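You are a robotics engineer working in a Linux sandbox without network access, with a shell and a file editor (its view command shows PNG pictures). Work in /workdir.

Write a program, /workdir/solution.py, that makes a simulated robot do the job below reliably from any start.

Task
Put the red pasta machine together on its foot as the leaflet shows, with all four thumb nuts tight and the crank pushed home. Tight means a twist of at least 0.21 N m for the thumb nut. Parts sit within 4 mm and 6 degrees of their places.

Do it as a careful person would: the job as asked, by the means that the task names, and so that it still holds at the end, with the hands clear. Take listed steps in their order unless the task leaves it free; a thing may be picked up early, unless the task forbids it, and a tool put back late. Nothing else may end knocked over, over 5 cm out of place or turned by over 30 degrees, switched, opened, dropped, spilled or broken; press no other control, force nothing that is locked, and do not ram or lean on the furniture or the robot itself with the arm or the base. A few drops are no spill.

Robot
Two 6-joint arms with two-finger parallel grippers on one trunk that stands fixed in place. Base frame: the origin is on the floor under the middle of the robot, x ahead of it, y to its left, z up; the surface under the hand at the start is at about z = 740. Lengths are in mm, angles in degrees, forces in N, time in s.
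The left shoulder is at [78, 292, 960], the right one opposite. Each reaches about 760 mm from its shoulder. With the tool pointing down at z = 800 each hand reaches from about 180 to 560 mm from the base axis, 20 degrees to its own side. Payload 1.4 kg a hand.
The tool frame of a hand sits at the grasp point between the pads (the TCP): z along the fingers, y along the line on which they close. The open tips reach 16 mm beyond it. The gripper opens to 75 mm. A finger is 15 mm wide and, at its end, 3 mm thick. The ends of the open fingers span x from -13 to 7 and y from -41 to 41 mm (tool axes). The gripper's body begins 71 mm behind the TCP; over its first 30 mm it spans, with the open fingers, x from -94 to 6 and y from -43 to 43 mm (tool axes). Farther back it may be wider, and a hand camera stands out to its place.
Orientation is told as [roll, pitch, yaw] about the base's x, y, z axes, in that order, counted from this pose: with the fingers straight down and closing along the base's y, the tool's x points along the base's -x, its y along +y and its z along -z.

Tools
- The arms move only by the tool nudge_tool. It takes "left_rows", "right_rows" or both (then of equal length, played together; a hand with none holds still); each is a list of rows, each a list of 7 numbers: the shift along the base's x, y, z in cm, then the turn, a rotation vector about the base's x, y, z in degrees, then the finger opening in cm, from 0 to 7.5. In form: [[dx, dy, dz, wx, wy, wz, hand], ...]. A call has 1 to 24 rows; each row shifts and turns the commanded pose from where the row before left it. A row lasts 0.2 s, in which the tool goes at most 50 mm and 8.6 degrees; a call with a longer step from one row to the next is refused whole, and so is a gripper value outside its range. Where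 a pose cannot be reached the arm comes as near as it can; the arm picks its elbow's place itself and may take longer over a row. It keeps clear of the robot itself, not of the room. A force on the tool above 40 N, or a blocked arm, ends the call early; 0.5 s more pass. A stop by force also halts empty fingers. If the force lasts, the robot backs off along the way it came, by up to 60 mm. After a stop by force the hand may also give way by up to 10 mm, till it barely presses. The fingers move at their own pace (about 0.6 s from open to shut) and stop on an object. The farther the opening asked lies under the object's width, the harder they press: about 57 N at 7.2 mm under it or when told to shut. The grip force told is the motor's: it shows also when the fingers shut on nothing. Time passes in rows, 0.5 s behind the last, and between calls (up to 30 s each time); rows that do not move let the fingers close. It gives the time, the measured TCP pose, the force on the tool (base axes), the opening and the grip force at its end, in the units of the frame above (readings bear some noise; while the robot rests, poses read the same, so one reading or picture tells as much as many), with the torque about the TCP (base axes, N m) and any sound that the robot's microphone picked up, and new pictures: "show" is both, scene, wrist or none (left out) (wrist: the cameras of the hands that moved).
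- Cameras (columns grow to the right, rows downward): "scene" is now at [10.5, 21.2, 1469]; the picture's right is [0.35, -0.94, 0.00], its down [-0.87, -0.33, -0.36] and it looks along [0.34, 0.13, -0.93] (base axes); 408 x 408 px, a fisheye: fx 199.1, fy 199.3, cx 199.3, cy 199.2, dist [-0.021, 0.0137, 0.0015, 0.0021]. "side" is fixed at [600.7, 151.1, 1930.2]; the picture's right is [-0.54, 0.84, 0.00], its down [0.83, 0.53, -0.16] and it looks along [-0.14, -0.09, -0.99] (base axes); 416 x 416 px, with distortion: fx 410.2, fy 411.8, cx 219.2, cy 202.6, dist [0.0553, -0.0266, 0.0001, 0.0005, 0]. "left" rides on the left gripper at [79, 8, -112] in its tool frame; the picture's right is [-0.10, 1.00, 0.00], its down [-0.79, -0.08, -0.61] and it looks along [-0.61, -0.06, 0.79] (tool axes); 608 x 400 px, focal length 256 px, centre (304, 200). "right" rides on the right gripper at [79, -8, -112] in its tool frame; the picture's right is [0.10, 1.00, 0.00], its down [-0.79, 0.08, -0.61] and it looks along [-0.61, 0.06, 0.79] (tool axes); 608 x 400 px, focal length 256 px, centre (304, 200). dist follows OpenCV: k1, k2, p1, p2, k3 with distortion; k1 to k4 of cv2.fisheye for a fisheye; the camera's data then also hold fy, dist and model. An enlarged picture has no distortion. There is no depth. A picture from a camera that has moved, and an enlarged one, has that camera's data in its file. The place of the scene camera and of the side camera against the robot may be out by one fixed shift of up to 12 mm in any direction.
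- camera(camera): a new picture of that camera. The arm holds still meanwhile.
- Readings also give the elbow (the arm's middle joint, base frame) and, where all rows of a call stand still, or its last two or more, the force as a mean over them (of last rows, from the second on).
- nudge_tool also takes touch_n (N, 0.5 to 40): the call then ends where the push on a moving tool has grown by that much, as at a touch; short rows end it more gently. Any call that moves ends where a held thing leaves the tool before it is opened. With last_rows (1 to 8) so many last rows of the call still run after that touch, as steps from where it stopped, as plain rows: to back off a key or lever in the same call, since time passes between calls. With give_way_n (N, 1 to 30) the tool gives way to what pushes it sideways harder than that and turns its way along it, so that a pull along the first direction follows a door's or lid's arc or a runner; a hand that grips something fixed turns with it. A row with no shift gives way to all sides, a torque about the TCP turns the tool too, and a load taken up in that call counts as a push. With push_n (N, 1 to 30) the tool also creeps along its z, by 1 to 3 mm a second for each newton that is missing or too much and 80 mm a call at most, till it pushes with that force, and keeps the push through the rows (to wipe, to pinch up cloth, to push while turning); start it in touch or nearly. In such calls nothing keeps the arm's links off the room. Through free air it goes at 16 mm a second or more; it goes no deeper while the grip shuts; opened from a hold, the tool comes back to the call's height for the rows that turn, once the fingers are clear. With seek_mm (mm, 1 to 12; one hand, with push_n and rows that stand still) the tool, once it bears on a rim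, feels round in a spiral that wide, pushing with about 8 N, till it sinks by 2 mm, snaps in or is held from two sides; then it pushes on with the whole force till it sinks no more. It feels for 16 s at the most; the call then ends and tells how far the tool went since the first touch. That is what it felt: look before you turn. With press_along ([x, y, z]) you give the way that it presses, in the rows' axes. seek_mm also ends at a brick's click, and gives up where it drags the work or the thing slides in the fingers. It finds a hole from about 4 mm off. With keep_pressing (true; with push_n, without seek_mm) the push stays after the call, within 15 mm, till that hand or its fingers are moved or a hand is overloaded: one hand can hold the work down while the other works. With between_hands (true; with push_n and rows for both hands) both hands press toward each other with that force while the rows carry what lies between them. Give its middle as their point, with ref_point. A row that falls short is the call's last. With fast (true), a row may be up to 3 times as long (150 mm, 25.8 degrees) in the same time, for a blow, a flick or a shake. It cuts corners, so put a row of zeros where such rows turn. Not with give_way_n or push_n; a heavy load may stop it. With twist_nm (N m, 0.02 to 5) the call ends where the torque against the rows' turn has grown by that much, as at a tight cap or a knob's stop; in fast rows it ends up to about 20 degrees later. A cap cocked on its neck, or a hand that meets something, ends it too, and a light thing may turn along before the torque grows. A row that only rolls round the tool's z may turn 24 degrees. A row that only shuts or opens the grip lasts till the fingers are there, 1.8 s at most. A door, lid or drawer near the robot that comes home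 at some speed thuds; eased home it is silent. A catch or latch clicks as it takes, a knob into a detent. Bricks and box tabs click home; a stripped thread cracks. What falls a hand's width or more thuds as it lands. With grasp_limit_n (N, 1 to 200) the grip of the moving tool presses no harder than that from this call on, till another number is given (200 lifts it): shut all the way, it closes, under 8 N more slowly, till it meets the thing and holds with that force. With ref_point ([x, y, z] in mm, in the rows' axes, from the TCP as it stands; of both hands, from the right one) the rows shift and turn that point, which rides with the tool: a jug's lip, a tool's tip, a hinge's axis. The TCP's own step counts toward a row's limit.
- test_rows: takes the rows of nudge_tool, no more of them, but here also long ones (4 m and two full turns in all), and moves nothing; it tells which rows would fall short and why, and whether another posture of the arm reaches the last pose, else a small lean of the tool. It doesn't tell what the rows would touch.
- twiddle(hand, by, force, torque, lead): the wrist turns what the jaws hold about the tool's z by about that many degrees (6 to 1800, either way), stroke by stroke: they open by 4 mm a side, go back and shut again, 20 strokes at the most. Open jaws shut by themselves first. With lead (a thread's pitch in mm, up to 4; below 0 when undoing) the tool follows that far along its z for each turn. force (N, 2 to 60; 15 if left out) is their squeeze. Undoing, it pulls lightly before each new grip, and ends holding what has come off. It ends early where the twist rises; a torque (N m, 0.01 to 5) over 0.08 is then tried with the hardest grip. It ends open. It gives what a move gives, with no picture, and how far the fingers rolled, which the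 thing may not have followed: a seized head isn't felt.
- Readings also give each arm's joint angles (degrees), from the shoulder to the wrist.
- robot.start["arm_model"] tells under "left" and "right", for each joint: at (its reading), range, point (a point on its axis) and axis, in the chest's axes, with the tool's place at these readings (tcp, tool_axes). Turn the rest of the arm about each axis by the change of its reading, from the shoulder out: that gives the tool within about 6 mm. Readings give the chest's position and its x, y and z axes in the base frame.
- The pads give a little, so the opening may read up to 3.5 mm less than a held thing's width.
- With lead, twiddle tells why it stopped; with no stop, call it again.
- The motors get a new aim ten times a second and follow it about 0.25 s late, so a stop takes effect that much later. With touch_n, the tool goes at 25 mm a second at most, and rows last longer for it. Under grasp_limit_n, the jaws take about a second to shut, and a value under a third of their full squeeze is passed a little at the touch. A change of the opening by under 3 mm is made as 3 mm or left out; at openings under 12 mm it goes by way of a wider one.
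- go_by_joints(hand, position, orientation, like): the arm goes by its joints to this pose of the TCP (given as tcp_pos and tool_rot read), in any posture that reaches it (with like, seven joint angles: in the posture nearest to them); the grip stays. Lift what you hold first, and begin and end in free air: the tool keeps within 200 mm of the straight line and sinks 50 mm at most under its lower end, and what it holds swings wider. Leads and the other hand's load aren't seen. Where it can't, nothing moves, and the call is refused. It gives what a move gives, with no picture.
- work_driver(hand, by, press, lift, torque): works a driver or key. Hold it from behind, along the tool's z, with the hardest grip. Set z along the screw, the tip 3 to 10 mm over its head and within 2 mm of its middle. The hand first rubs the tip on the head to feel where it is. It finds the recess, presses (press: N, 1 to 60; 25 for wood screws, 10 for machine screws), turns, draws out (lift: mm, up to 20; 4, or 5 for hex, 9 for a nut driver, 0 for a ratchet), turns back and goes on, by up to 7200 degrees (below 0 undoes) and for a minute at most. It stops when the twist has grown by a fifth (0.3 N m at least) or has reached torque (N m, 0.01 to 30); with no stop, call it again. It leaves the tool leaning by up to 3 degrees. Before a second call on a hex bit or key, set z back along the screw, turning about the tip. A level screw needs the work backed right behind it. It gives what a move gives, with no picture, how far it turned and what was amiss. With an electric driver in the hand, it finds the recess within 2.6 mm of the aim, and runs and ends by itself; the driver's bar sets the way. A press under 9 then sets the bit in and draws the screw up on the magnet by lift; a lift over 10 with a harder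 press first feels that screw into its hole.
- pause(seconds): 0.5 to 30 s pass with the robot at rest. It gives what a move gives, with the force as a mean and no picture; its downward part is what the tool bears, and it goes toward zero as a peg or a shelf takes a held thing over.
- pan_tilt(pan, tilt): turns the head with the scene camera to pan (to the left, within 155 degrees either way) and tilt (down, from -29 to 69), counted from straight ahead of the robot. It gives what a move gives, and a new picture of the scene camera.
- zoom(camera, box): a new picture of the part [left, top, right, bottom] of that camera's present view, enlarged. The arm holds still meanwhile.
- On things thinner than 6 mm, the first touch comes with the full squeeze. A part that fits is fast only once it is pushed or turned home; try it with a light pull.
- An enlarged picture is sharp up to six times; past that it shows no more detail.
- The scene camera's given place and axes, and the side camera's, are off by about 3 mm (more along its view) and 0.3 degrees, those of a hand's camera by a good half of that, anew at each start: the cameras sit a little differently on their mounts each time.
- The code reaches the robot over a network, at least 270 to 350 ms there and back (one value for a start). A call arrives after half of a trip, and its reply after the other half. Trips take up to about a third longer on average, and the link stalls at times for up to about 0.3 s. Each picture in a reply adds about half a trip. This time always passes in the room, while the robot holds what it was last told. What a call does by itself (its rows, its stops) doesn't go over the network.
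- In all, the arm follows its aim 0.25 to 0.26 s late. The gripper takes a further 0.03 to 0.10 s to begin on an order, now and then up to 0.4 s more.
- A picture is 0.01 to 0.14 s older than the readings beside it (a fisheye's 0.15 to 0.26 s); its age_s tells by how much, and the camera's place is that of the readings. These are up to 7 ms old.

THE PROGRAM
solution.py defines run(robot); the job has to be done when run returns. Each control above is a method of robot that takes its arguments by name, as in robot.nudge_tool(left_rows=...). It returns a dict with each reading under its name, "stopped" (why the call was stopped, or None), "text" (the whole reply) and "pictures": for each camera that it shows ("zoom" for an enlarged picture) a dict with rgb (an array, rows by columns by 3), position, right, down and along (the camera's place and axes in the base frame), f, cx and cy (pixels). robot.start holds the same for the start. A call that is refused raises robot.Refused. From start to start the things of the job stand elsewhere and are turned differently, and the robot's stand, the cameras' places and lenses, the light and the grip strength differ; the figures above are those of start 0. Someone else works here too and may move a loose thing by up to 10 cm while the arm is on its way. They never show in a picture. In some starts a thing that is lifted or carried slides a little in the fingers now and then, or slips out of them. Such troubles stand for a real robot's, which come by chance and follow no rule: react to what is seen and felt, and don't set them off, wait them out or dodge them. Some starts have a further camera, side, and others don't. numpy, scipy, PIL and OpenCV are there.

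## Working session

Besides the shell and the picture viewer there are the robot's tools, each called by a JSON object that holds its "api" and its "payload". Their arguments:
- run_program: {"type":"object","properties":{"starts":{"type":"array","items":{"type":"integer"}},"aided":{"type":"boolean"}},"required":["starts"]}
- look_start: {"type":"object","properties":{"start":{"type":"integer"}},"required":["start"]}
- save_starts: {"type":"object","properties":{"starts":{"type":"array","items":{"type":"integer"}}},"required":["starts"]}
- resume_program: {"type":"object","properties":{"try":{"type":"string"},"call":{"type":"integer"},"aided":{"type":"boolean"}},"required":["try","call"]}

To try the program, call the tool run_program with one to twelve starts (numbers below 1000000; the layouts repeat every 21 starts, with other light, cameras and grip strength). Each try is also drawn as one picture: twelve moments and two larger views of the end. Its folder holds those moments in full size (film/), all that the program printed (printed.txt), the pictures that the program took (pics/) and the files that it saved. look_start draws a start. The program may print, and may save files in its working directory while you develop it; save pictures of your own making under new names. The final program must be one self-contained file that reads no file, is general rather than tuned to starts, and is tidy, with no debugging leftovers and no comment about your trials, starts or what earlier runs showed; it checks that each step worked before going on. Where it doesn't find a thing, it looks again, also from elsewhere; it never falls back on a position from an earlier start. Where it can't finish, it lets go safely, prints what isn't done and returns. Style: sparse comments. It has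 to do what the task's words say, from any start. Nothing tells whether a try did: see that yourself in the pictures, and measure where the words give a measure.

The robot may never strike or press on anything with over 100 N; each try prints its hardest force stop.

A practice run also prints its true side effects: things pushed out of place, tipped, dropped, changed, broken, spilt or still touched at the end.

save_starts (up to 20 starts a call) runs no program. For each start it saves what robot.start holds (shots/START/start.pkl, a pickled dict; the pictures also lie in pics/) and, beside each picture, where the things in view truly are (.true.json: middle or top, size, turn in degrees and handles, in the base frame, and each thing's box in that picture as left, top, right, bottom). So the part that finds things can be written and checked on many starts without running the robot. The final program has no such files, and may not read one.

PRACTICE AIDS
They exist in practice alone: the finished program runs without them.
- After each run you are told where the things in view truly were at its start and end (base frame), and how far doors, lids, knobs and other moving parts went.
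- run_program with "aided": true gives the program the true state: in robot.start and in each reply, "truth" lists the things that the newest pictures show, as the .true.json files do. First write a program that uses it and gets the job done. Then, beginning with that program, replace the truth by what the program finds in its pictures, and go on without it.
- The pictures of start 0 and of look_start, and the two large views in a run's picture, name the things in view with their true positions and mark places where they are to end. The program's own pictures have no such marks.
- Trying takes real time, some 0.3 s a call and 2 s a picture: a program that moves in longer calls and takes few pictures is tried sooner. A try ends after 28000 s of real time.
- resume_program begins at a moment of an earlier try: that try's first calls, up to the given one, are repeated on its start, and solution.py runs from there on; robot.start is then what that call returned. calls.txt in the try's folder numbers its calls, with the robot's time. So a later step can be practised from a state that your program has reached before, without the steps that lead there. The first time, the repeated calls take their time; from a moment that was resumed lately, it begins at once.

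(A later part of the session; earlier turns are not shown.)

```bash
cd /workdir; cat src/h_eyes.py
```

```text
# ---------------------------------------------------------------- looking

class Eyes:
    """Takes pictures and reads from them where the arms, the machine and the parts are."""

    def __init__(self, robot, bench, arms):
        self.robot, self.bench, self.arms = robot, bench, arms
        self.whole, self.head_shift = None, np.eye(4)

    def overview(self):
        """The whole table through the head camera, enlarged piece by piece."""
        whole = self.whole = self.robot.pan_tilt(pan=0, tilt=55)['pictures']['scene']
        pixels = to_pixels(whole, [(x, y, TABLE_Z) for x in (215, 500, 870) for y in (-700, 0, 700)])
        low, high, tile = pixels.min(0), pixels.max(0), whole['rgb'].shape[1] / 5
        xs, ys = (np.linspace(a, b - tile, int(np.ceil((b - a) / (0.9 * tile) - 0.1))) for a, b in zip(low, high))
        tiles = [self.robot.zoom(camera='scene', box=[*map(float, (x, y, x + tile, y + tile))])['pictures']['zoom']
                 for x in xs for y in ys]
        return View(stitched(whole, tiles), picture_place(whole))

    def survey(self):
        view = self.overview()
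        told = view.place
        self.bench.survey(view)
        self.head_shift = view.place @ inv(told)

    def look(self, arm, points=None, margin=12.0):
        """A picture from a hand's camera, enlarged to the points if there are any."""
        size = arm.lens.size
        low, high = np.zeros(2), size
        if points is not None:
            arm.lens.place = arm.camera()
            pixels, margin = arm.lens.pixels(points), margin * arm.lens.scale(points.mean(0))
            low, high = (pixels.min(0) - margin).clip(0, size), (pixels.max(0) + margin).clip(0, size)
        span = size * np.clip(((high - low) / size).max(), 0.2, 1)
        low = ((low + high - span) / 2).clip(0, size - span)
        picture = self.robot.zoom(camera=arm.name, box=[*map(float, low), *map(float, low + span)])['pictures']['zoom']
        return View(picture, arm.camera())

    def machine(self, but=None):
        return [self.bench.foot.body()] + [t.body() for t in self.bench.things if t.fitted and t is not but]

    def loose(self, arm, also=None):
        return [t.body() for t in self.bench.things if not t.fitted or t is also] + arm.gripper()

    def anchor(self, arm, view, but=None):
        """Sets the arm's error right by the machine in a picture; tells whether that worked."""
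        bodies, screens, start = self.machine(but), self.loose(arm, but), np.eye(4)
        shape, place = bodies[0]
        centre = apply(place, shape.middle)
        doubt = 4 * arm.doubt(centre) + spread(EYE, 1, 1, 1, 0.3, 0.3, 0.3)
        off = np.sqrt(np.trace(doubt[:3, :3])) / 2
        if off > 6:
            view.classify().hide(arm.gripper())
            start = view.locate(shape, place, 4 * off, (-24, -12, 0, 12, 24), (-8, -4, 0, 4, 8)) @ inv(place)
            screens = arm.gripper()
        first = int(np.clip(2.5 * off * view.scale(centre), 7, 16))
        fit = view.fit(bodies, doubt, screens, start, (first,) * (1 + (off > 6)) + (first * 2 // 3, 5, 4))
        if fit.quality < 0.72:
            others = [view.fit(bodies, doubt, screens, shifted(fit.motion, s * step), (14, 9, 5, 4))
                      for step in (view.place[:3, :3] * (4, 4, 7)).T for s in BOTH]
            fit = max([fit] + others, key=lambda f: f.quality + 0.04 * (f is fit))
        self.note(view, 'anchor', fit, bodies, screens)  # DEBUG
        if fit.quality < 0.4 or fit.count < 150:
            return False
        arm.learn(lambda error: arm.camera(error=error), inv(fit.motion) @ view.place, centre, fit.information)
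        view.place = inv(fit.motion) @ view.place
        return True

    def glance(self, point):
        """The machine round a point through the head camera, whose place is set right by it."""
        at, half = to_pixels(self.whole, apply(inv(self.head_shift), point)), self.whole['rgb'].shape[1] / 12
        picture = self.robot.zoom(camera='scene', box=[*map(float, at - half), *map(float, at + half)])['pictures']['zoom']
        view = View(picture, self.head_shift @ picture_place(picture))
        view.balls = np.array([(*apply(links[int(k)], centre), radius) for links in (arm.links() for arm in self.arms)
                               for k, *centre, radius in ARM_BALLS])
        screens = self.loose(self.arms[0]) + self.arms[1].gripper()
        fit = view.fit(self.machine(), spread(EYE, 2, 2, 2, 0.3, 0.3, 0.3), screens, reaches=(7, 5, 4))
        self.note(view, 'glance', fit, self.machine(), screens)  # DEBUG
        if fit.quality > 0.4 and fit.count > 200:
            self.head_shift, view.place = inv(fit.motion) @ self.head_shift, inv(fit.motion) @ view.place
        return view

    def gauge_fingers(self, arm, view):
        """Learns how the camera sits on the hand from the fingers in its picture."""
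        place_of = lambda error: nudged(arm.mount, error[9:15])
        view.place, fingers = place_of(arm.error), arm.gripper(np.eye(4))[:2]
        fit = view.fit(fingers, spread(EYE, 2.5, 2.5, 2.5, 0.25, 0.25, 0.25), reaches=(16, 12, 8, 5, 4))
        self.note(view, 'fingers', fit, fingers, [])  # DEBUG
        if fit.quality > 0.3:
            arm.learn(place_of, inv(fit.motion) @ view.place, fit.centre, fit.information, (0.6, 0.5))

    def level(self, arm, view, thing, fit):
        """A part that lies flat on the table tells how high and how upright the camera is."""
        flat = self.bench.rested(thing.shape, levelled(thing), thing.middle())
        off = offset(flat, thing.place)
        if norm(off[3:]) < 4 and abs(off[2]) < 14 and not self.bench.near_rack(thing.shape, thing.place):
            planar = fit.information[:, [0, 1, 5]]
            information = fit.information - planar @ np.linalg.solve(planar[[0, 1, 5]] + 1e-4 * EYE, planar.T)
            seen = flat @ inv(thing.place) @ view.place
            arm.learn(lambda error: arm.camera(error=error), seen, thing.middle(), information, (1.2, 0.8))
            thing.place, view.place = arm.camera() @ inv(view.place) @ thing.place, arm.camera()

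    def spot(self, arm, thing, doubt, trusting=True, again=True):
        """Finds a loose part afresh within some mm of where it was; tells whether it is there.

        A part that is hidden from here can only be taken on trust."""
        bench = self.bench
        if bench.in_machine(thing):
            return self.fix(arm, thing)
        view = self.look(arm, apply(thing.place, thing.shape.corners), 12 + 2 * doubt)
        screens = bench.bodies([thing]) + arm.gripper()
        if not view.shows(thing.body(), screens):
            self.anchor(arm, self.look(arm))
            return trusting
        bench.prepare(view, screens)
        seen = bench.refind(view, thing, screens, doubt)
        seen.good |= seen.sharp
        if doubt > 3 and (thing.upset or not seen.good or seen.quality < 0.62):
            others = [s for rest in RESTS[thing.kind] for s in bench.search(
                view, thing.kind, bench.turns(thing.kind, rest), view.pixels(thing.middle()), 30, screens, 3)]
            log('     others', [(round(s.score), round(s.outline), s.good, s.place[2, :3]) for s in [seen] + others])  # DEBUG
            seen = max([seen] + others, key=lambda s: s.good * (1e4 + s.worth * (1.15 if s is seen else 1)))
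        self.note_sighting(view, thing, [seen], screens)  # DEBUG
        if seen.good:
            thing.place, thing.upset = seen.place, False
            if doubt > 3:
                self.level(arm, view, thing, seen.fit)
                if thing.kind in FRAMES:
                    bench.tell_frames_apart(view, [thing], arm.gripper())
        elif again and doubt > 3 and self.anchor(arm, self.look(arm)):
            return self.spot(arm, thing, doubt, trusting, False)
        return seen.good

    def weigh(self, views, thing, start, covariance, screens, first=10):
        """Fits a part from a start in one or two pictures: how much speaks for the outcome, the fit and the place."""
        fit = views[0].fit([(thing.shape, start)], covariance, screens, np.eye(4), (first, first * 2 // 3, 5, 4), *views[1:])
        place, rating = fit.motion @ start, 6 * (fit.quality - 0.4) * fit.count / views[0].scale(fit.centre)
        if MAIN_MATERIAL[thing.kind] in (RED, BRASS, BLUE):
            rating += sum(view.classify().colour_fit((thing.shape, place), screens) for view in views) * min(1, 20 / thing.shape.radius) ** 0.5
        return rating, fit, place

    def gauge_load(self, arm, view, slip=1.0, head=None):
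        """Measures how the part sits in the hand; tells whether it was seen there."""
        thing, tool = arm.held, view.place @ inv(arm.camera()) @ arm.tool()
        screens, pinch, across = arm.gripper(tool) + self.bench.bodies([thing]), apply(tool, PINCH), tool[:3, 1]
        reach = lever(apply(tool @ arm.last_seen, thing.shape.middle) - pinch)
        doubt = reach @ spread(tool, 2.5 * slip, 1.2, 2.5 * slip, 1.5 * slip, 4 * slip, 1.5 * slip) @ reach.T
        views, first = [view] + [head] * bool(head), int(np.clip(3 * slip * view.scale(pinch), 6, 18))
        rating, fit, place = self.weigh(views, thing, tool @ arm.last_seen, doubt, screens, first)
        for _ in range(3):
            down = unit(np.cross(across, place[:3, np.argmax((thing.shape.high - thing.shape.low) * (1 - np.abs(across @ place[:3, :3])))]))
            slides, turns = [(3, 0), (0, 3)], (5, 10, 16) * bool(head)
            if fit.quality < 0.66:
                slides, turns = slides + [(8, 0), (14, 0), (20, 0), (0, 8), (6, 4), (6, -4)], (5, 10, 16, 24, 33, 45, 60)
            twists = [np.r_[s * (a * np.cross(down, across) + b * down), 0, 0, 0] for s in BOTH for a, b in slides if a < thing.shape.radius / 2]
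            twists += [np.r_[0, 0, 0, s * a * across] for s in BOTH for a in turns]
            other = max((self.weigh(views, thing, nudged(place, twist, pinch), doubt, screens, max(first, 12)) for twist in twists),
                        key=lambda o: o[0])
            if other[1].quality < 0.5 or other[0] < rating * (1.01 if head or other[1].quality > fit.quality + 0.04 else 1.15):
                break
            rating, fit, place = other
        self.note(view, 'load', Fit(place @ inv(tool @ arm.last_seen), apply(tool @ arm.last_seen, thing.shape.middle), 0, fit.quality, fit.count), [(thing.shape, tool @ arm.last_seen)], screens)  # DEBUG
        if head: overlay(head, 'headload', [([(thing.shape, place)], (255, 255, 0))], screens)  # DEBUG
        if fit.quality < 0.4:
            return False
        # in_hand also takes up what the picture tells of the hand's place beyond the arm's error.
        arm.last_seen, arm.in_hand = inv(tool) @ place, inv(arm.tool()) @ place
        arm.carry()
        return True

    def fix(self, arm, thing):
        """Finds a part in or on the machine near where it is thought to be, with two cameras; tells whether it is there."""
        view = self.look(arm, apply(thing.place, thing.shape.corners), 40)
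        self.anchor(arm, view)
        views, screens = [view, self.glance(thing.middle())], self.bench.bodies([thing]) + arm.gripper()
        rating, fit, place = self.weigh(views, thing, thing.place, spread(EYE, 1.2, 1.2, 1.5, 1, 1, 1), screens)
        for size in (8, 5, 3):
            if fit.quality > 0.66:
                break
            turns = np.clip(size * 70 / thing.shape.radius * np.array([1, 2, 1]), 0, 35)
            starts = [nudged(place, RANDOM.normal(size=6) * np.r_[size, size, size, turns], apply(place, thing.shape.middle))
                      for _ in range(30)]
            doubt = spread(EYE, 5, 5, 5, 5, 8, 5)
            rough = sorted((self.weigh(views[1:], thing, start, doubt, screens, 12) for start in starts), key=lambda r: -r[0])
            other = max((self.weigh(views, thing, r[2], doubt, screens, 16) for r in rough[:8]), key=lambda r: r[0])
            rating, fit, place = other if other[0] > rating + 0.25 * abs(rating) else (rating, fit, place)
        self.note(view, 'fix', Fit(place @ inv(thing.place), thing.middle(), 0, fit.quality, fit.count), [thing.body()], screens)  # DEBUG
        overlay(views[1], 'headfix', [([(thing.shape, place)], (255, 255, 0))], screens)  # DEBUG
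        if fit.quality > 0.5:
            thing.place = place
        return fit.quality > 0.5

    def check_seat(self, arm, thing, seat):
        """Looks at a part that has been let go; tells whether it sits as it should."""
        thing.place, thing.fitted = seat, False
        if not self.fix(arm, thing):
            raise Lost(thing)
        if misfit(thing, seat) < 1:
            thing.place, thing.fitted = seat, True
        return thing.fitted

    def gauge_stud(self, arm, seat):
        """A nut's seat, set right by the tip of its stud, which has play in the yoke."""
        view = self.look(arm, apply(seat, SHAPES['nut'].corners), 32)
        self.anchor(arm, view)
        fit = view.fit([(SHAPES['stud'], seat)], spread(EYE, 0.8, 0.8, 0.12, 0.01, 0.01, 0.01),
                       self.machine()[1:] + self.loose(arm), reaches=(12, 8, 5, 4))
        self.note(view, 'stud', fit, [(SHAPES['stud'], seat)], self.machine()[1:] + self.loose(arm))  # DEBUG
        return shifted(seat, fit.twist[:3] * (fit.quality > 0.6))

    def gauge_nut(self, arm, nut, seat):
        """Measures how high a nut stands on its stud; tells whether it is seen there."""
        view = self.look(arm, apply(nut.place, nut.shape.corners), 60)
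        self.anchor(arm, view, nut)
        screens = self.bench.bodies([nut]) + arm.gripper()
        fits = [view.fit([(nut.shape, seat)], spread(EYE, 0.5, 0.5, 4, 0.7, 0.7, 10), screens, shifted(np.eye(4), z * UP), (7, 5, 4))
                for z in (0, 2, 4, 6)]
        fit = max(fits, key=lambda f: f.quality)
        self.note(view, 'nut', fit, [(nut.shape, seat)], screens)  # DEBUG
        if fit.quality > 0.55:
            nut.place = shifted(seat, np.clip(0.3 * (nut.place - seat)[2, 3] + 0.7 * fit.twist[2], 0, 8) * UP)
        return fit.quality > 0.55

    def gauge_crank(self, arm, crank, seat):
        """Measures how far the crank stands out and how it hangs."""
        view = self.look(arm, apply(seat, crank.shape.corners), 40)
        self.anchor(arm, view, crank)
        views, screens = [view, self.glance(crank.middle())], self.bench.bodies([crank]) + arm.gripper()
        starts = [seat @ pose(rx(3) @ ry(a), (0, -out, 0.8)) for a in range(-24, 25, 6) for out in (2.5, 6, 10)]
        doubt = spread(seat, 2, 2.5, 0.6, 1.5, 4, 1)
        _, fit, place = max((self.weigh(views, crank, start, doubt, screens) for start in starts), key=lambda r: r[0])
        self.note(view, 'crank', Fit(place @ inv(seat), crank.middle(), 0, fit.quality, fit.count), [(crank.shape, seat)], screens)  # DEBUG
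        overlay(views[1], 'headcrank', [([(crank.shape, place)], (255, 255, 0))], screens)  # DEBUG
        if fit.quality < 0.5:
            raise Lost(crank)
        crank.place = place
        log('   crank', offset(inv(seat) @ crank.place, np.eye(4)), true_of('crank', crank.middle()))  # DEBUG
        return offset(inv(seat) @ crank.place, np.eye(4))

    def find_missing(self, view, screens, sway=0.0):
        for fallen in (False, True):
            if self.bench.missing():
                found = self.bench.discover(view, screens, sway, fallen)
                for thing in found:
                    thing.upset = thing.unproven = True
                log('   found', [(t.kind, t.middle(), t.place[2, :3]) for t in found], 'missing', self.bench.missing())  # DEBUG
        overlay(view, 'review', [(self.bench.bodies(), (255, 255, 0))], screens)  # DEBUG

    def review(self, view):
        """Forgets the loose parts that a picture doesn't show where they were."""
        bench = self.bench
        for thing in [t for t in bench.things if not t.fitted]:
            others = bench.bodies([thing])
            if view.inside(view.pixels(thing.middle()), 20):
                bench.prepare(view, others)
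                seen = bench.settle(view, thing.kind, thing.place, others, 3)
                if seen.shown > 0.5 and not seen.good:
                    log('   forgot', thing.kind, thing.middle(), seen.agreement, seen.quality)  # DEBUG
                    bench.things.remove(thing)

    def look_round(self, arm):
        """Looks for the missing parts through a hand's camera, enlarging its picture piece by piece."""
        self.anchor(arm, self.look(arm))
        for corner in itertools.product((0, 0.275, 0.55), (0.1, 0.55)):
            box = np.r_[corner, np.add(corner, 0.45)] * np.tile(arm.lens.size, 2)
            view = View(self.robot.zoom(camera=arm.name, box=box.tolist())['pictures']['zoom'], arm.camera())
            self.find_missing(view, arm.gripper(), 4)

    def look_over(self):
        view = self.overview()
        fit = view.fit(self.machine(), spread(EYE, 10, 10, 10, 0.4, 0.4, 0.4), reaches=(6, 4, 4),
                       start=inv(self.head_shift))
        view.place = inv(fit.motion) @ view.place
        self.review(view)
        self.find_missing(view, [])
```

```bash
cd /workdir; N=runs/022_start49/n; python mont.py v/a.png 3 0.9 $N/0075_anchor.jpg $N/0077_anchor.jpg $N/0079_anchor.jpg $N/0081_spot.jpg $N/0083_spot.jpg $N/0091_anchor.jpg; grep -n "def locate" -A28 src/e_view.py; grep -h "anchor" runs/02*/log.txt | sed -E 's/.*q ([0-9.]+) n ([0-9]+)/\1/' | awk '{b=int($1*20)/20; c[b]++} END {for (k in c) print k, c[k]}' | sort -n | tr '\n' ';'; echo; for r in runs/02*; do grep -A1 "fingers \[" $r/log.txt | grep anchor | cut -c1-100; done
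```

```text
241:    def locate(self, shape, place, reach, depths, yaws):
242-        """Where the shape's colours fit best, up to reach mm across the view from a place."""
243-        centre = apply(place, shape.middle)
244-        ray = unit(centre - self.eye)
245-        places = [nudged(place, np.r_[ray * far, UP * yaw], centre) for far in depths for yaw in yaws]
246-        (*_, shift), best = max(zip(self.match(shape, places, reach), places), key=lambda r: r[0][0] * (1 + r[0][1]))
247-        return shifted(best, (self.rays(self.pixels(centre) + shift) - ray) * norm(centre - self.eye))
0 2;0.2 2;0.25 7;0.4 1;0.45 6;0.5 9;0.55 32;0.6 110;0.65 245;0.7 230;0.75 451;0.8 245;0.85 7;
  14    27      anchor [-3.09 -9.    3.08 -2.04 -1.77 -2.35] q 0.83 n 2074
 111   211      anchor [ 0.89  3.06 -0.45  1.13 -1.46 -1.44] q 0.84 n 2140
  14    25      anchor [-6.21 23.37  2.41  1.9  -2.31  4.  ] q 0.80 n 2058
  45    78      anchor [-2.04 -6.49  4.47 -2.94 -1.04 -1.25] q 0.80 n 2088
  14    32      anchor [ 9.59  4.77  1.37  0.66 -2.4   0.52] q 0.82 n 2070
  25    68      anchor [ 1.43 -3.2  -6.4  -1.7   1.7   0.82] q 0.82 n 2050
  14    25      anchor [ 10.53  26.81 -15.64   3.43   1.08   1.34] q 0.84 n 2063
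  37    75      anchor [ 3.59 19.57 -0.15  0.57 -2.75  4.63] q 0.82 n 2033
  14    32      anchor [ -1.56 -10.88   2.84  -2.03  -1.9   -2.5 ] q 0.82 n 2034
  47   100      anchor [ 3.89  3.79 -0.81  1.37 -1.55 -1.36] q 0.83 n 2060
  14    26      anchor [11.95 14.79  4.64  2.52 -2.12 -0.4 ] q 0.79 n 1963
  78   164      anchor [ 2.81  3.45 -4.69 -1.19  1.37 -0.05] q 0.79 n 2137
  14    27      anchor [  2.79 -10.24  -9.6   -1.45  -0.09  -0.11] q 0.81 n 2175
  41    89      anchor [ 2.84 -5.24 -3.38  0.97 -1.36 -2.04] q 0.80 n 2057
  14    26      anchor [-4.51 21.78  2.43  1.9  -2.    3.98] q 0.80 n 2086
  60   124      anchor [-0.99 -8.23  4.5  -3.04 -1.   -1.34] q 0.77 n 2024
  14    26      anchor [ -7.77  -0.18 -11.66   0.41   1.39  -0.56] q 0.79 n 2124
  79   163      anchor [ 1.74 -5.78 -4.03  1.   -0.12 -2.39] q 0.82 n 2263
  14    27      anchor [ -4.38  13.09 -17.29   3.92   1.2   -4.92] q 0.82 n 2203
  70   152      anchor [ 3.63 -1.34 -9.83  0.73  1.13 -1.9 ] q 0.82 n 2155
  14    27      anchor [  0.41 -21.85   3.25  -1.37  -2.01  -3.71] q 0.80 n 2037
  48   104      anchor [-10.07  -6.95  -7.91  -1.59   0.6    3.36] q 0.83 n 2269
  14    28      anchor [ 0.82  9.81  0.05  2.37 -1.78 -0.85] q 0.82 n 2048
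  75   157      anchor [155.86  21.51 144.9   -2.93 -31.84  -1.08] q 0.53 n 407
  14    29      anchor [ 5.28  2.68 -3.38  1.04 -0.33 -0.65] q 0.82 n 2088
  62   126      anchor [ 6.33  1.32 -3.22 -0.3  -0.42  0.26] q 0.80 n 2083
```

View /workdir/v/a.png

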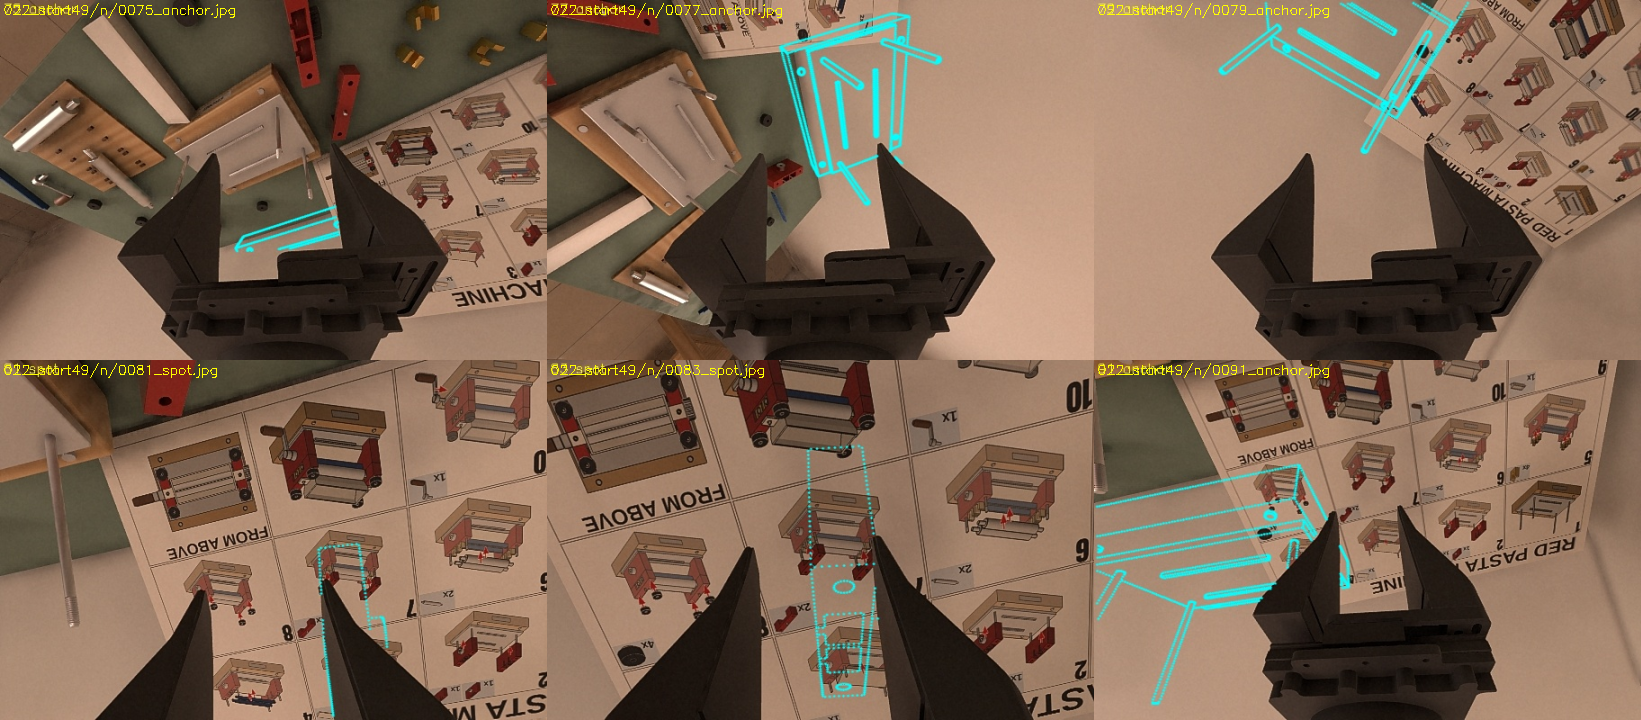

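```bash
cd /workdir; cat src/e_view.py
```

```text
# ---------------------------------------------------------------- pictures

# Per material: log(R/G), log(B/G) and log brightness against the table's, each with its spread.
COLOURS = {GREEN: (0.01, 0.05, -0.01, 0.06, -0.15, 0.3), RED: (1.05, 0.25, -0.03, 0.1, -0.9, 0.45),
           BRASS: (0.3, 0.12, -0.65, 0.18, -0.3, 0.35), BLUE: (-0.25, 0.15, 0.55, 0.15, -0.6, 0.4),
           BLACK: (0.15, 0.06, 0.09, 0.06, -1.1, 0.3), WOOD: (0.4, 0.07, -0.2, 0.1, -0.15, 0.4),
           PALE: (0.15, 0.05, 0.07, 0.05, 0.3, 0.35)}


def to_pixels(picture, points):
    """Where points of the base frame lie in a picture as the robot gives it."""
    local = apply(inv(picture_place(picture)), points)
    off = norm(local[..., :2], axis=-1, keepdims=True) + 1e-9
    tangent = off / local[..., 2:]
    if picture.get('model') == 'fisheye':
        theta = np.arctan2(off, local[..., 2:])
        tangent = theta * np.polyval(np.r_[picture['dist'][::-1], 1], theta ** 2)
    return (picture['cx'], picture['cy']) + picture['f'] * tangent * local[..., :2] / off


def stitched(whole, tiles, f=1000):
    """One picture from enlarged parts of another, each brought to its exposure."""
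    corners = np.array([(np.array(c) - (t['cx'], t['cy'])) / t['f'] for t in tiles for c in (0, t['rgb'].shape[1::-1])])
    low = corners.min(0)
    size = tuple(((corners.max(0) - low) * f).astype(int))
    total = np.zeros((*size[::-1], 4), np.float32)
    for tile in tiles:
        view = View(tile, picture_place(whole))
        grid = np.mgrid[8:view.size[0]:12, 8:view.size[1]:12].reshape(2, -1).T
        at = to_pixels(whole, view.eye + 500 * view.rays(grid)).astype(int).clip(0, np.array(whole['rgb'].shape[1::-1]) - 1)
        gain = np.median((whole['rgb'][at[:, 1], at[:, 0]] + 1.0) / (view.rgb[grid[:, 1], grid[:, 0]] + 1.0), 0)
        weight = np.outer(*[np.minimum(np.arange(n), np.arange(n)[::-1]).clip(0, 20) ** 2 for n in view.size[::-1]])
        k = f / view.f
        total += cv2.warpAffine(np.float32(np.dstack([view.rgb * gain * weight[..., None], weight])),
                                np.c_[np.eye(2) * k, -view.centre * k - low * f - 0.5], size)
    rgb = (total[..., :3] / (total[..., 3:] + 1e-6)).clip(0, 255).astype(np.uint8)
    return {'rgb': rgb, 'f': f, 'cx': -low[0] * f, 'cy': -low[1] * f}


def depth_along(bodies, origin, rays):
    """How far each ray runs till it meets one of the bodies."""
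    depth = np.full(len(rays), np.inf)
    for shape, place in bodies:
        to = apply(place, shape.middle) - origin
        near = np.flatnonzero(to @ to - (rays @ to).clip(0) ** 2 < shape.radius ** 2)
        if len(near):
            depth[near] = np.minimum(depth[near], shape.cast(apply(inv(place), origin), rays[near] @ place[:3, :3])[0])
    return depth


class Fit:
    def __init__(self, motion, centre, information, quality, count):
        self.motion, self.centre, self.information, self.quality, self.count = motion, centre, information, quality, count
        self.twist = twist_at(motion, centre)


class View:
    """A picture without distortion, the place it was taken from, and balls that stand for the arms in its way."""

    def __init__(self, picture, place):
        self.place, self.f, self.rgb = place, picture['f'], picture['rgb']
        self.centre, self.size = np.array([picture['cx'], picture['cy']]) - 0.5, np.array(self.rgb.shape[1::-1])
        self.tone = cv2.GaussianBlur(np.sqrt(self.rgb.astype(np.float32) / 255), (0, 0), 0.7)
        self.like = self.hidden = None
        self.balls = np.zeros((0, 4))

    @property
    def eye(self):
        return self.place[:3, 3]

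    def pixels(self, points):
        local = (points - self.eye) @ self.place[:3, :3]
        return self.f * local[..., :2] / local[..., 2:].clip(5) + self.centre

    def rays(self, pixels):
        return unit(np.insert((np.asarray(pixels) - self.centre) / self.f, 2, 1, -1)) @ self.place[:3, :3].T

    def ground(self, pixels, z=TABLE_Z):
        rays = self.rays(pixels)
        return self.eye + rays * (z - self.eye[2]) / np.minimum(rays[..., 2:], -0.02)

    def inside(self, pixels, margin=3):
        return ((pixels > margin) & (pixels < self.size - 1 - margin)).all(-1)

    def scale(self, point):
        return self.f / max((point - self.eye) @ self.place[:3, 2], 20)

    def open_to(self, points, screens):
        """Which of the points nothing covers."""
        far, rays, to = norm(points - self.eye, axis=1), unit(points - self.eye), self.balls[:, :3] - self.eye
        along = rays @ to.T
        shaded = (np.sum(to * to, 1) - along ** 2 < self.balls[:, 3] ** 2) & (along < far[:, None])
        return ~shaded.any(1) & (depth_along(screens, self.eye, rays) > far - 0.6)

    def shows(self, body, screens):
        points = apply(body[1], body[0].at)
        return np.mean(self.inside(self.pixels(points)) & self.open_to(points, screens)) > 0.25

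    def edges(self, bodies, screens=()):
        """The points on the bodies' edges that can be seen: place, pixel, normal in the picture and length in pixels."""
        found = []
        for shape, place in bodies:
            to = apply(inv(place), self.eye) - shape.at
            a, b = np.sum(to * shape.n1, 1) > 0, np.sum(to * shape.n2, 1) > 0
            i = np.where(shape.crease, a | b, a != b)
            found.append(np.c_[apply(place, shape.at[i]), (shape.tangent * shape.length[:, None])[i] @ place[:3, :3].T])
        points, spans = np.hsplit(np.vstack(found), 2)
        pixels = self.pixels(points)
        along = self.pixels(points + spans) - pixels
        i = np.flatnonzero(self.inside(pixels) & (norm(along, axis=1) > 0.1))
        i = i[self.open_to(points[i], [*bodies, *screens])]
        return points[i], pixels[i], unit(along[i])[:, ::-1] * (1, -1), norm(along[i], axis=1)

    def steps_near(self, pixels, normals, reach):
        """The three strongest steps in colour across each edge point: how far off, and how sure."""
        across, tangents = np.arange(-reach - 1, reach + 2)[:, None], normals[:, None, ::-1] * (-1, 1)
        colour = 0
        for k in (-1.5, 0, 1.5):
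            at = (pixels[:, None] + normals[:, None] * across + k * tangents).astype(np.float32)
            colour = colour + cv2.remap(self.tone, at, None, cv2.INTER_LINEAR, borderMode=cv2.BORDER_REPLICATE) / 3
        g = norm(colour[:, 2:] - colour[:, :-2], axis=2)
        tops = np.where((g[:, 1:-1] > g[:, 2:]) & (g[:, 1:-1] >= g[:, :-2]), g[:, 1:-1], 0)
        j = np.argsort(-tops, 1)[:, :3]
        a, b, c, top = (np.take_along_axis(m, j + k, 1) for m, k in ((g, 0), (g, 1), (g, 2), (tops, 0)))
        return j + 1 - reach + np.clip(0.5 * (a - c) / (a - 2 * b + c - 1e-9), -0.5, 0.5), top ** 2 / (top ** 2 + 0.03 ** 2)

    def measure(self, bodies, screens, pivot, reach):
        """Per edge point: the steps near it, how it shifts with a twist about pivot, and its length in pixels."""
        points, pixels, normals, lengths = self.edges(bodies, screens)
        if len(points) < 6:
            return np.zeros((0, 13))
        local = apply(inv(self.place), points)
        slope = np.c_[normals, -np.sum(normals * local[:, :2], 1) / local[:, 2]] * self.f / local[:, 2:] @ self.place[:3, :3].T
        return np.c_[(*self.steps_near(pixels, normals, reach), slope, np.radians(np.cross(points - pivot, slope)), lengths)]

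    def fit(self, bodies, covariance, screens=(), start=np.eye(4), reaches=(12, 7, 4, 4), partner=None):
        """The rigid motion that lays the bodies' edges on the picture's; covariance holds about the first one's middle."""
        centre = apply(bodies[0][1], bodies[0][0].middle)
        prior, motion, views = np.linalg.inv(covariance), start, [self] + [partner] * bool(partner)
        for reach in reaches:
            pivot = apply(motion, centre)
            found = [view.measure([(s, motion @ p) for s, p in bodies], screens, pivot, reach) for view in views]
            off, sure, slope, lengths = np.hsplit(np.vstack(found), (3, 6, 12))
            if not len(off):
                return Fit(motion, centre, np.zeros((6, 6)), 0.0, 0)
            so_far, step, share = np.r_[pivot - centre, rotvec(motion)], np.zeros(6), np.minimum(lengths[:, 0] / 8, 1)
            for sigma in np.geomspace(reach / 2, max(0.8, reach / 6), 6):
                weights = sure * np.exp(-0.5 * ((off - (slope @ step)[:, None]) / sigma) ** 2)
                weights /= weights.sum(1, keepdims=True) + 0.1
                information = slope.T @ (slope * (weights.sum(1) * share)[:, None]) / sigma ** 2
                pull = slope.T @ (np.sum(weights * off, 1) * share) / sigma ** 2
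                step = np.linalg.solve(information + prior, pull - prior @ so_far)
            motion = nudged(motion, step, pivot)
        lengths = np.concatenate([rows[:, 12] * (self.scale(centre) / view.scale(centre)) ** 0.7 for rows, view in zip(found, views)])
        return Fit(motion, centre, information, np.average(weights.sum(1), weights=lengths), lengths.sum())

    def colour_fit(self, body, screens):
        """How much of a body shows its colours, less what doesn't (mm2)."""
        shape, place = body
        pixels = self.pixels(apply(place, shape.corners))
        low, high = pixels.min(0).clip(0, self.size - 1), pixels.max(0).clip(0, self.size - 1)
        step = max(1.0, np.sqrt(np.prod(high - low) / 2500))
        pixels = np.mgrid[low[0]:high[0]:step, low[1]:high[1]:step].reshape(2, -1).T
        rays = self.rays(pixels)
        depth, material = shape.cast(apply(inv(place), self.eye), rays @ place[:3, :3])
        i = np.flatnonzero(np.isfinite(depth))
        i = i[self.open_to(self.eye + rays[i] * depth[i, None], screens)]
        x, y = np.int32(pixels[i] + 0.5).T
        area = (step / self.scale(apply(place, shape.middle))) ** 2
        return area * sum(self.like[m][y, x][material[i] == m].sum() for m in shape.materials)

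    def classify(self):
        """Works out, per material, how well each pixel shows it: from -1 to 1."""
        blank = self.rgb.max(2) == 0
        self.hidden = blank.astype(np.uint8)
        if self.like:
            return self
        logs = np.log(cv2.GaussianBlur(self.rgb.astype(np.float32), (0, 0), 0.8) + 4)
        features = [logs[..., 0] - logs[..., 1], logs[..., 2] - logs[..., 1], logs[..., 1]]
        red, blue, light = few = np.array([f[::5, ::5].ravel() for f in features])
        green = few[:, (red < 0.02) & (2 * red + blue < -0.15) & (blue < 0.1) & (light > 3.6)]
        table = np.median(green, 1) if green.shape[1] > 200 else np.float32((-0.12, -0.13, 4.5))
        odds = {}
        for material, numbers in COLOURS.items():
            off = sum(((f - (t + m)) / s) ** 2 for f, t, m, s in zip(features, table, numbers[::2], numbers[1::2]))
            odds[material] = (1 + off / 8) ** -5 / float(np.prod(numbers[1::2]))
        half = sum(odds.values()) / 2
        self.like = {material: np.where(blank, 0, p / half - 1) for material, p in odds.items()}
        self.like[MIRROR] = np.maximum(self.like[PALE], -0.3 * self.like[RED])
        return self

    def paint(self, canvas, body, value=None, k=1.0, shift=0.0):
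        """Draws a body in its materials' numbers, or in one value."""
        shape, place = body
        eye = apply(inv(place), self.eye)
        for piece in sorted(shape.pieces, key=lambda p: -norm((p.low + p.high) / 2 - eye)):
            corners = apply(place, piece.corners)
            ahead = (corners - self.eye) @ self.place[:3, 2] - 5
            if ahead.max() < 0:
                continue
            if ahead.min() < 0:
                i, j = np.nonzero((ahead[:, None] > 0) & (ahead < 0))
                cuts = corners[i] + (corners[j] - corners[i]) * np.c_[ahead[i] / (ahead[i] - ahead[j])]
                corners = np.vstack([corners[ahead > 0], cuts])
            outline = np.int32((self.pixels(corners) * k + shift).clip(-1e5, 1e5) * 16)
            cv2.fillConvexPoly(canvas, cv2.convexHull(outline), piece.material if value is None else value, cv2.LINE_8, 4)

    def hide(self, bodies):
        """What these bodies cover tells nothing about anything else."""
        canvas = np.zeros_like(self.hidden)
        for body in bodies:
            self.paint(canvas, body, 1)
        self.hidden |= cv2.dilate(canvas, np.ones((3, 3), np.uint8))

    def match(self, shape, places, reach):
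        """Slides the shape's colours over the picture by up to reach mm, from each of the places.

        Gives per place the area that agrees (mm2), its share of the part in view, that part's share and the shift."""
        middle = apply(places[0], shape.middle)
        scale, at = self.scale(middle), self.pixels(middle)
        k = min(1.0, 70 / (shape.radius * scale))
        spans = [np.abs(self.pixels(apply(p, shape.corners)) - at).max() for p in places[::len(places) // 6 + 1]]
        half, slide = min(int(max(spans) * k * 1.15) + 3, 250), int(reach * scale * k)
        warp, size = np.c_[np.eye(2) * k, half + slide - at * k], (2 * (half + slide) + 1,) * 2
        seen = 1 - cv2.warpAffine(self.hidden, warp, size, flags=cv2.INTER_NEAREST, borderValue=1)
        window = np.dstack([cv2.warpAffine(self.like[m], warp, size) * seen - 0.08 * (1 - seen) for m in shape.materials])
        results = []
        for place in places:
            canvas = np.full((6 * half + 3,) * 2, ANY, np.uint8)
            self.paint(canvas, (shape, place), None, 3 * k, 3 * (half - at * k) + 1)
            canvas = canvas[1::3, 1::3]
            template = np.float32(canvas[..., None] == shape.materials)
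            _, best, _, (x, y) = cv2.minMaxLoc(cv2.matchTemplate(np.float32(window), template, cv2.TM_CCORR))
            shown, whole = np.sum(seen[y:y + 2 * half + 1, x:x + 2 * half + 1][canvas != ANY]) + 1, template.sum() + 1
            results.append((best / (k * scale) ** 2, (best + 0.08 * (whole - shown)) / shown, shown / whole,
                            (np.array([x, y]) - slide) / k))
        return results

    def locate(self, shape, place, reach, depths, yaws):
        """Where the shape's colours fit best, up to reach mm across the view from a place."""
        centre = apply(place, shape.middle)
        ray = unit(centre - self.eye)
        places = [nudged(place, np.r_[ray * far, UP * yaw], centre) for far in depths for yaw in yaws]
        (*_, shift), best = max(zip(self.match(shape, places, reach), places), key=lambda r: r[0][0] * (1 + r[0][1]))
        return shifted(best, (self.rays(self.pixels(centre) + shift) - ray) * norm(centre - self.eye))
```

```bash
cd /workdir; sed -n 1,175p src/f_bench.py; cat t_anchor.py; sed -n 30,60p lib.py
```

```text
# ---------------------------------------------------------------- what stands on the table

FRAMES = ('dial frame', 'crank frame')
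PARTS = {'dial frame': 1, 'crank frame': 1, 'chute': 1, 'scraper': 2, 'bearing': 4, 'roller': 2, 'yoke': 2, 'nut': 4,
         'hopper': 1, 'crank': 1}
MAIN_MATERIAL = {'dial frame': RED, 'crank frame': RED, 'yoke': RED, 'bearing': BRASS, 'scraper': BLUE, 'crank': WOOD,
                 'chute': PALE, 'hopper': PALE, 'roller': PALE, 'nut': BLACK}
# After how many degrees about the upright a part looks the same again.
PERIOD = {'scraper': 180, 'bearing': 180, 'roller': 180, 'yoke': 180, 'hopper': 180, 'nut': 30}
# The ways a part can lie, the usual one first.
FRAME_RESTS = [EYE, rx(90), rx(-70), rx(180), ry(90)]
RESTS = {'dial frame': FRAME_RESTS, 'crank frame': FRAME_RESTS, 'chute': [EYE, ry(90), ry(206)],
         'scraper': [EYE, ry(90), ry(180)], 'bearing': [EYE, rx(90), ry(90), rx(180)], 'roller': [EYE],
         'yoke': [EYE, rx(90), rx(168)], 'nut': [EYE, rx(180), rx(90)], 'hopper': [EYE, rx(180), ry(70)],
         'crank': [ry(-90), ry(90)]}


def nearest_rest(thing):
    return max(RESTS[thing.kind], key=lambda rest: rest[2] @ thing.place[2, :3])


def levelled(thing):
    """The turn of a part that lies flat about as this one does."""
    rest = nearest_rest(thing)
    return rz(yaw_of(thing.place[:3, :3] @ rest.T)) @ rest


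class Sighting:
    def __init__(self, view, kind, place, fit):
        area, agreement, self.shown, _ = view.match(SHAPES[kind], [place], 0)[0]
        self.kind, self.place, self.fit, self.quality, self.agreement = kind, place, fit, fit.quality, agreement
        self.score, self.outline = area * fit.quality, fit.count * (fit.quality - 0.55) / view.scale(fit.centre)
        self.worth, self.sharp = self.score + 6 * self.outline, fit.quality > 0.62 and self.outline > 8
        self.good = agreement > 0.2 and fit.quality > 0.52 and agreement + fit.quality > 0.95 and self.shown > 0.12


class Bench:
    """The table, the walls beside it and the things on it."""

    def __init__(self):
        self.things, self.phantoms, self.fixtures, self.walls, self.table = [], [], {}, [], None

    @property
    def foot(self):
        return self.fixtures['foot']

    def bodies(self, but=()):
        return [t.body() for t in [*self.fixtures.values(), *self.things] if t not in but]

    def missing(self):
        kinds = [t.kind for t in self.things]
        short = [kind for kind, count in PARTS.items() if kinds.count(kind) < count]
        return list(dict.fromkeys([*FRAMES, *short])) if set(short) & set(FRAMES) else short

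    def on_table(self, points, margin=0.0):
        place, half = self.table
        return (np.abs(apply(inv(place), points)[..., :2]) < half - margin).all(-1)

    def floor(self, points):
        """The height of what a thing would rest on, under each point."""
        if 'rack' not in self.fixtures:
            return np.full(points.shape[:-1], TABLE_Z)
        board = SHAPES['rack'].pieces[0].high
        return TABLE_Z + board[2] * (np.abs(apply(inv(self.fixtures['rack'].place), points)) < board)[..., :2].all(-1)

    def rested(self, shape, turn, at, rock=False):
        """The pose of a shape that rests with its middle above a point; with rock, it tips along its length."""
        places = []
        for tip in np.arange(-14, 15, 1.0) if rock else [0]:
            tipped = rot(unit(np.cross(UP, turn[:, 1])) * tip) @ turn
            place = pose(tipped, np.r_[at[:2], 0] - tipped @ shape.middle)
            points = apply(place, shape.at if rock else shape.corners)
            lift = np.max((self.floor(points) if rock else TABLE_Z) - points[:, 2])
            places.append((lift, shifted(place, lift * UP)))
        return min(places, key=lambda p: p[0])[1]

    def near_rack(self, shape, place):
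        return self.floor(apply(place, shape.at[::4])).max() > TABLE_Z

    def slid(self, view, shape, place, shift, rise=0.001):
        """The place moved so that it shifts by so many pixels: over the table, and by the share rise up or down."""
        middle = apply(place, shape.middle)
        ray = view.rays(view.pixels(middle) + shift)
        weighted = ray / (1, 1, rise ** 2)
        return shifted(place, view.eye + ray * (weighted @ (middle - view.eye)) / (weighted @ ray) - middle)

    def sight(self, view, kind, place, screens, sway=0.0):
        """Settles a guess at a part on the picture's edges and rates it; sway is the camera's doubt in height."""
        shape = SHAPES[kind]
        middle = apply(place, shape.middle)
        raised = shifted(place, view.ground(view.pixels(middle), middle[2] + 8) - middle)
        loose = kind in ('scraper', 'roller') and self.near_rack(shape, raised)
        place = raised if loose else place
        first, tilt = int(np.clip(4 * view.scale(place[:3, 3]), 6, 14)), 0.3 + sway / 2
        for _ in range(1 + loose):
            if loose:
                level = rot(np.cross(UP, place[:3, 1]) * np.degrees(place[2, 1])) @ place[:3, :3]
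                pixel = view.pixels(apply(place, shape.middle))
                for _ in range(2):
                    place = self.rested(shape, level, view.ground(pixel, apply(place, shape.middle)[2]), True)
            doubt = spread(rz(yaw_of(place)), 6, 6, 0.3 + sway * (1 + loose), tilt + 3 * loose,
                           tilt + 10 * loose * (kind == 'scraper'), 8)
            fit = view.fit([(shape, place)], doubt, screens, reaches=(first, first * 2 // 3, 4))
            place = fit.motion @ place
        return Sighting(view, kind, place, fit)

    def settle(self, view, kind, place, screens, doubt):
        """The same for a part whose place is known within some mm."""
        first = int(np.clip(1.5 * doubt * view.scale(place[:3, 3]), 6, 16))
        tilt = 0.3 * doubt + 4 * (kind == 'scraper')
        covariance = spread(rz(yaw_of(place)), doubt, doubt, 0.5 * doubt, 0.3 * doubt, tilt, doubt)
        fit = view.fit([(SHAPES[kind], place)], covariance, screens, reaches=(first, first * 2 // 3, 5, 4))
        return Sighting(view, kind, fit.motion @ place, fit)

    def refind(self, view, thing, screens, doubt):
        """The best sighting of a part that lies within some mm of where it was, and at about the same height."""
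        starts, height = [thing.place], thing.middle()[2]
        for reach, step in ((4.5, 0), (2, 1), (1.5, 0.6), (1, 0.3))[:4 if doubt > 3 else 2]:
            middle = apply(starts[-1], thing.shape.middle)
            places = [nudged(starts[-1], np.r_[0, 0, 0, yaw * UP], middle) for yaw in np.unique(np.array([-1, 0, 1]) * step * doubt)]
            (*_, shift), best = max(zip(view.match(thing.shape, places, reach * doubt), places), key=lambda r: r[0][0] * (1 + r[0][1]))
            starts.append(self.slid(view, thing.shape, best, shift, 0.25))
        ray = unit(apply(starts[-1], thing.shape.middle) - view.eye)
        starts += [shifted(starts[-1], s * 0.8 * doubt * ray / max(-ray[2], 0.4)) for s in BOTH]
        return max((self.settle(view, thing.kind, start, screens, doubt) for start in starts),
                   key=lambda s: s.worth - 0.06 * abs(s.worth) * ((apply(s.place, thing.shape.middle)[2] - height) / doubt) ** 2)

    def in_machine(self, thing):
        return thing.middle()[2] > TABLE_Z + 35 and (np.abs(apply(inv(self.foot.place), thing.middle())[:2]) < (88, 108)).all()

    def search(self, view, kind, turns, pixel, reach, screens, sway=0.0, tries=3):
        """The best sightings of a part in one of these turns, near a pixel."""
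        shape = SHAPES[kind]
        height = apply(self.rested(shape, turns[0], UP), shape.middle)[2]
        places = [self.rested(shape, turn, view.ground(pixel, height)) for turn in turns]
        ranked = sorted(zip(view.match(shape, places, reach), places), key=lambda r: -r[0][0])
        chosen = []
        for (area, agreement, _, shift), place in ranked:
            if len(chosen) < tries and area > 0.6 * ranked[0][0][0] and agreement > 0.15 and all(
                    norm(offset(place, other)[3:]) > 20 for other, _ in chosen):
                chosen.append((place, self.slid(view, shape, place, shift)))
        return [self.sight(view, kind, place, screens, sway) for _, place in chosen]

    def turns(self, kind, rest):
        step = min(30.0, 420 / SHAPES[kind].radius)
        period = PERIOD.get(kind, 360) if rest[2, 2] ** 2 > 0.99 else 360
        return [rz(yaw) @ rest for yaw in np.linspace(0, period, int(period / step), endpoint=False)]

    def prepare(self, view, screens):
        """Sets a picture up for finding parts: only the table counts, and not what is known on it."""
        view.classify()
        y, x = np.mgrid[:view.size[1]:4, :view.size[0]:4]
        within = self.on_table(view.ground(np.dstack([x, y]), TABLE_Z + 4), 2)
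        within = cv2.resize(np.uint8(within), tuple(view.size), interpolation=cv2.INTER_NEAREST)
        view.hidden |= (within == 0) & (view.like[RED] < 0) & (view.like[BLUE] < 0)
        view.hide([body for body in screens if body[0] is not SHAPES['rack']])
        if 'rack' in self.fixtures:
            board = np.zeros_like(view.hidden)
            view.paint(board, self.fixtures['rack'].body(), 1)
            view.like[WOOD][cv2.dilate(board, np.ones((5, 5), np.uint8)) > 0] = 0

    def discover(self, view, screens=(), sway=0.0, fallen=False):
        """Adds the missing parts that a picture shows; with fallen, also those that lie in another way."""
        screens = list(screens)
        self.prepare(view, self.bodies() + screens)
        found = []
        for material in dict.fromkeys(MAIN_MATERIAL.values()):
            spent = np.zeros_like(view.hidden)
            for _ in range(14):
                kinds = [k for k in self.missing() if MAIN_MATERIAL[k] == material]
                mask = np.uint8((view.like[material] > 0.2) & (view.hidden + spent == 0))
                count, labels, stats, centres = cv2.connectedComponentsWithStats(
                    cv2.morphologyEx(mask, cv2.MORPH_OPEN, np.ones((3, 3), np.uint8)))
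from lib import *
import re
cases=[]
for run in sorted(glob.glob('runs/01[4-7]_*')):
    for l in open(run+'/log.txt'):
        m=re.match(r'\s*(\d+)\s+\d+\s+anchor .* q ([\d.]+) n (\d+)',l)
        if m: cases.append((float(m[2]),run,int(m[1]),int(m[3])))
qs=np.array([c[0] for c in cases]);print(len(qs),np.percentile(qs,[2,10,25,50,75]))
rng=np.random.default_rng(0)
low=[c for c in cases if c[0]<0.68]; print(len(low))
for q,run,n,cnt in [low[i] for i in rng.permutation(len(low))[:40]]:
    try:d=noted(f'{run}/n/{n:04d}_anchor.pk')
    except Exception as e: continue
    v=d['view'];doubt=spread(EYE,5,5,5,1.2,1.2,1.2);t0=time.time()
    f0=v.fit(d['bodies'],doubt,d['screens'],d['motion'],(4,4));t1=time.time()
    alt=[]
    for k in range(3):
        for s in BOTH:
            alt.append(v.fit(d['bodies'],doubt,d['screens'],shifted(d['motion'],s*(4,4,7)[k]*v.place[:3,k]),(14,9,5,4)))
    f=max(alt,key=lambda f:f.quality)
    print(run[5:],n,'q %.2f -> %.2f'%(f0.quality,f.quality),np.array([a.quality for a in alt]),'move',norm(f.twist[:3]-f0.twist[:3]).round(1),'t %.2f'%(time.time()-t1))
    d = {('shape', k): v for k, v in SHAPES.items()}; d.update({('finger', k): v for k, v in FINGERS.items()}); d['rail', 0] = RAIL
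    d.update({('class', k): v for k, v in globals().items() if isinstance(v, type)}); return d
def restore(path, robot=None):
    d = named(); d['robot', 0] = robot; d['none', 0] = None; d['dict', 0] = {}
    class U(pickle.Unpickler):
        def persistent_load(s, k): return d[k]
    return U(open(path, 'rb')).load()
def zoomfile(run,n):
    calls=[l.split() for l in open(f'{run}/calls.txt')];zs=[int(c[0]) for c in calls if c[-1]=='zoom'];fs=sorted(glob.glob(f'{run}/pics/*_zoom.png'),key=lambda f:int(os.path.basename(f).split('_')[0]))
    return fs[zs.index(n)-(len(zs)-len(fs))]
def noted(path):
    d=restore(path);run=os.path.dirname(os.path.dirname(path));n=int(os.path.basename(path)[:4])
    d['view']=View(dict(rgb=cv2.imread(zoomfile(run,n))[:,:,::-1].copy(),f=d['f'],cx=d['centre'][0]+.5,cy=d['centre'][1]+.5),d['place']);return d
def log(*a): print(*a)
def topdown(b,k=0.55,marks=()):
    im=np.full((int(680*k),int(1300*k),3),40,np.uint8)
    px=lambda p: np.int32(np.c_[(650-p[:,1])*k,(880-p[:,0])*k])
    pl,h=b.table; cv2.fillConvexPoly(im,px(apply(pl,[(h[0],h[1],0),(h[0],-h[1],0),(-h[0],-h[1],0),(-h[0],h[1],0)])),(80,110,80))
    col={RED:(40,40,200),BRASS:(30,190,230),BLUE:(255,90,30),BLACK:(0,0,0),WOOD:(90,140,190),PALE:(210,210,210),MIRROR:(210,210,210)}
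    for sh,pl in b.bodies():
        for p in sorted(sh.pieces,key=lambda p:apply(pl,p.corners)[:,2].max()): cv2.fillConvexPoly(im,cv2.convexHull(px(apply(pl,p.corners))),col[p.material])
    for s in (1,-1): cv2.circle(im,tuple(px(np.array([[60,300*s]]))[0].tolist()),int(680*k),(150,150,0),1)
    for m in marks: cv2.circle(im,tuple(px(np.array([m]))[0].tolist()),14,(255,0,255),1)
    return im
def moves(run):
    out=[];f=open(f'/workdir/runs/{run}/moves.pk','rb')
    while True:
        try: out.append(pickle.load(f))
        except EOFError: return out
def scatter(x,y,c,title,xr,yr,cr=(40,120),w=250,h=230):
    im=np.full((h,w,3),255,np.uint8);px=lambda a,b:(int((a-xr[0])/(xr[1]-xr[0])*w),int(h-(b-yr[0])/(yr[1]-yr[0])*h))
```

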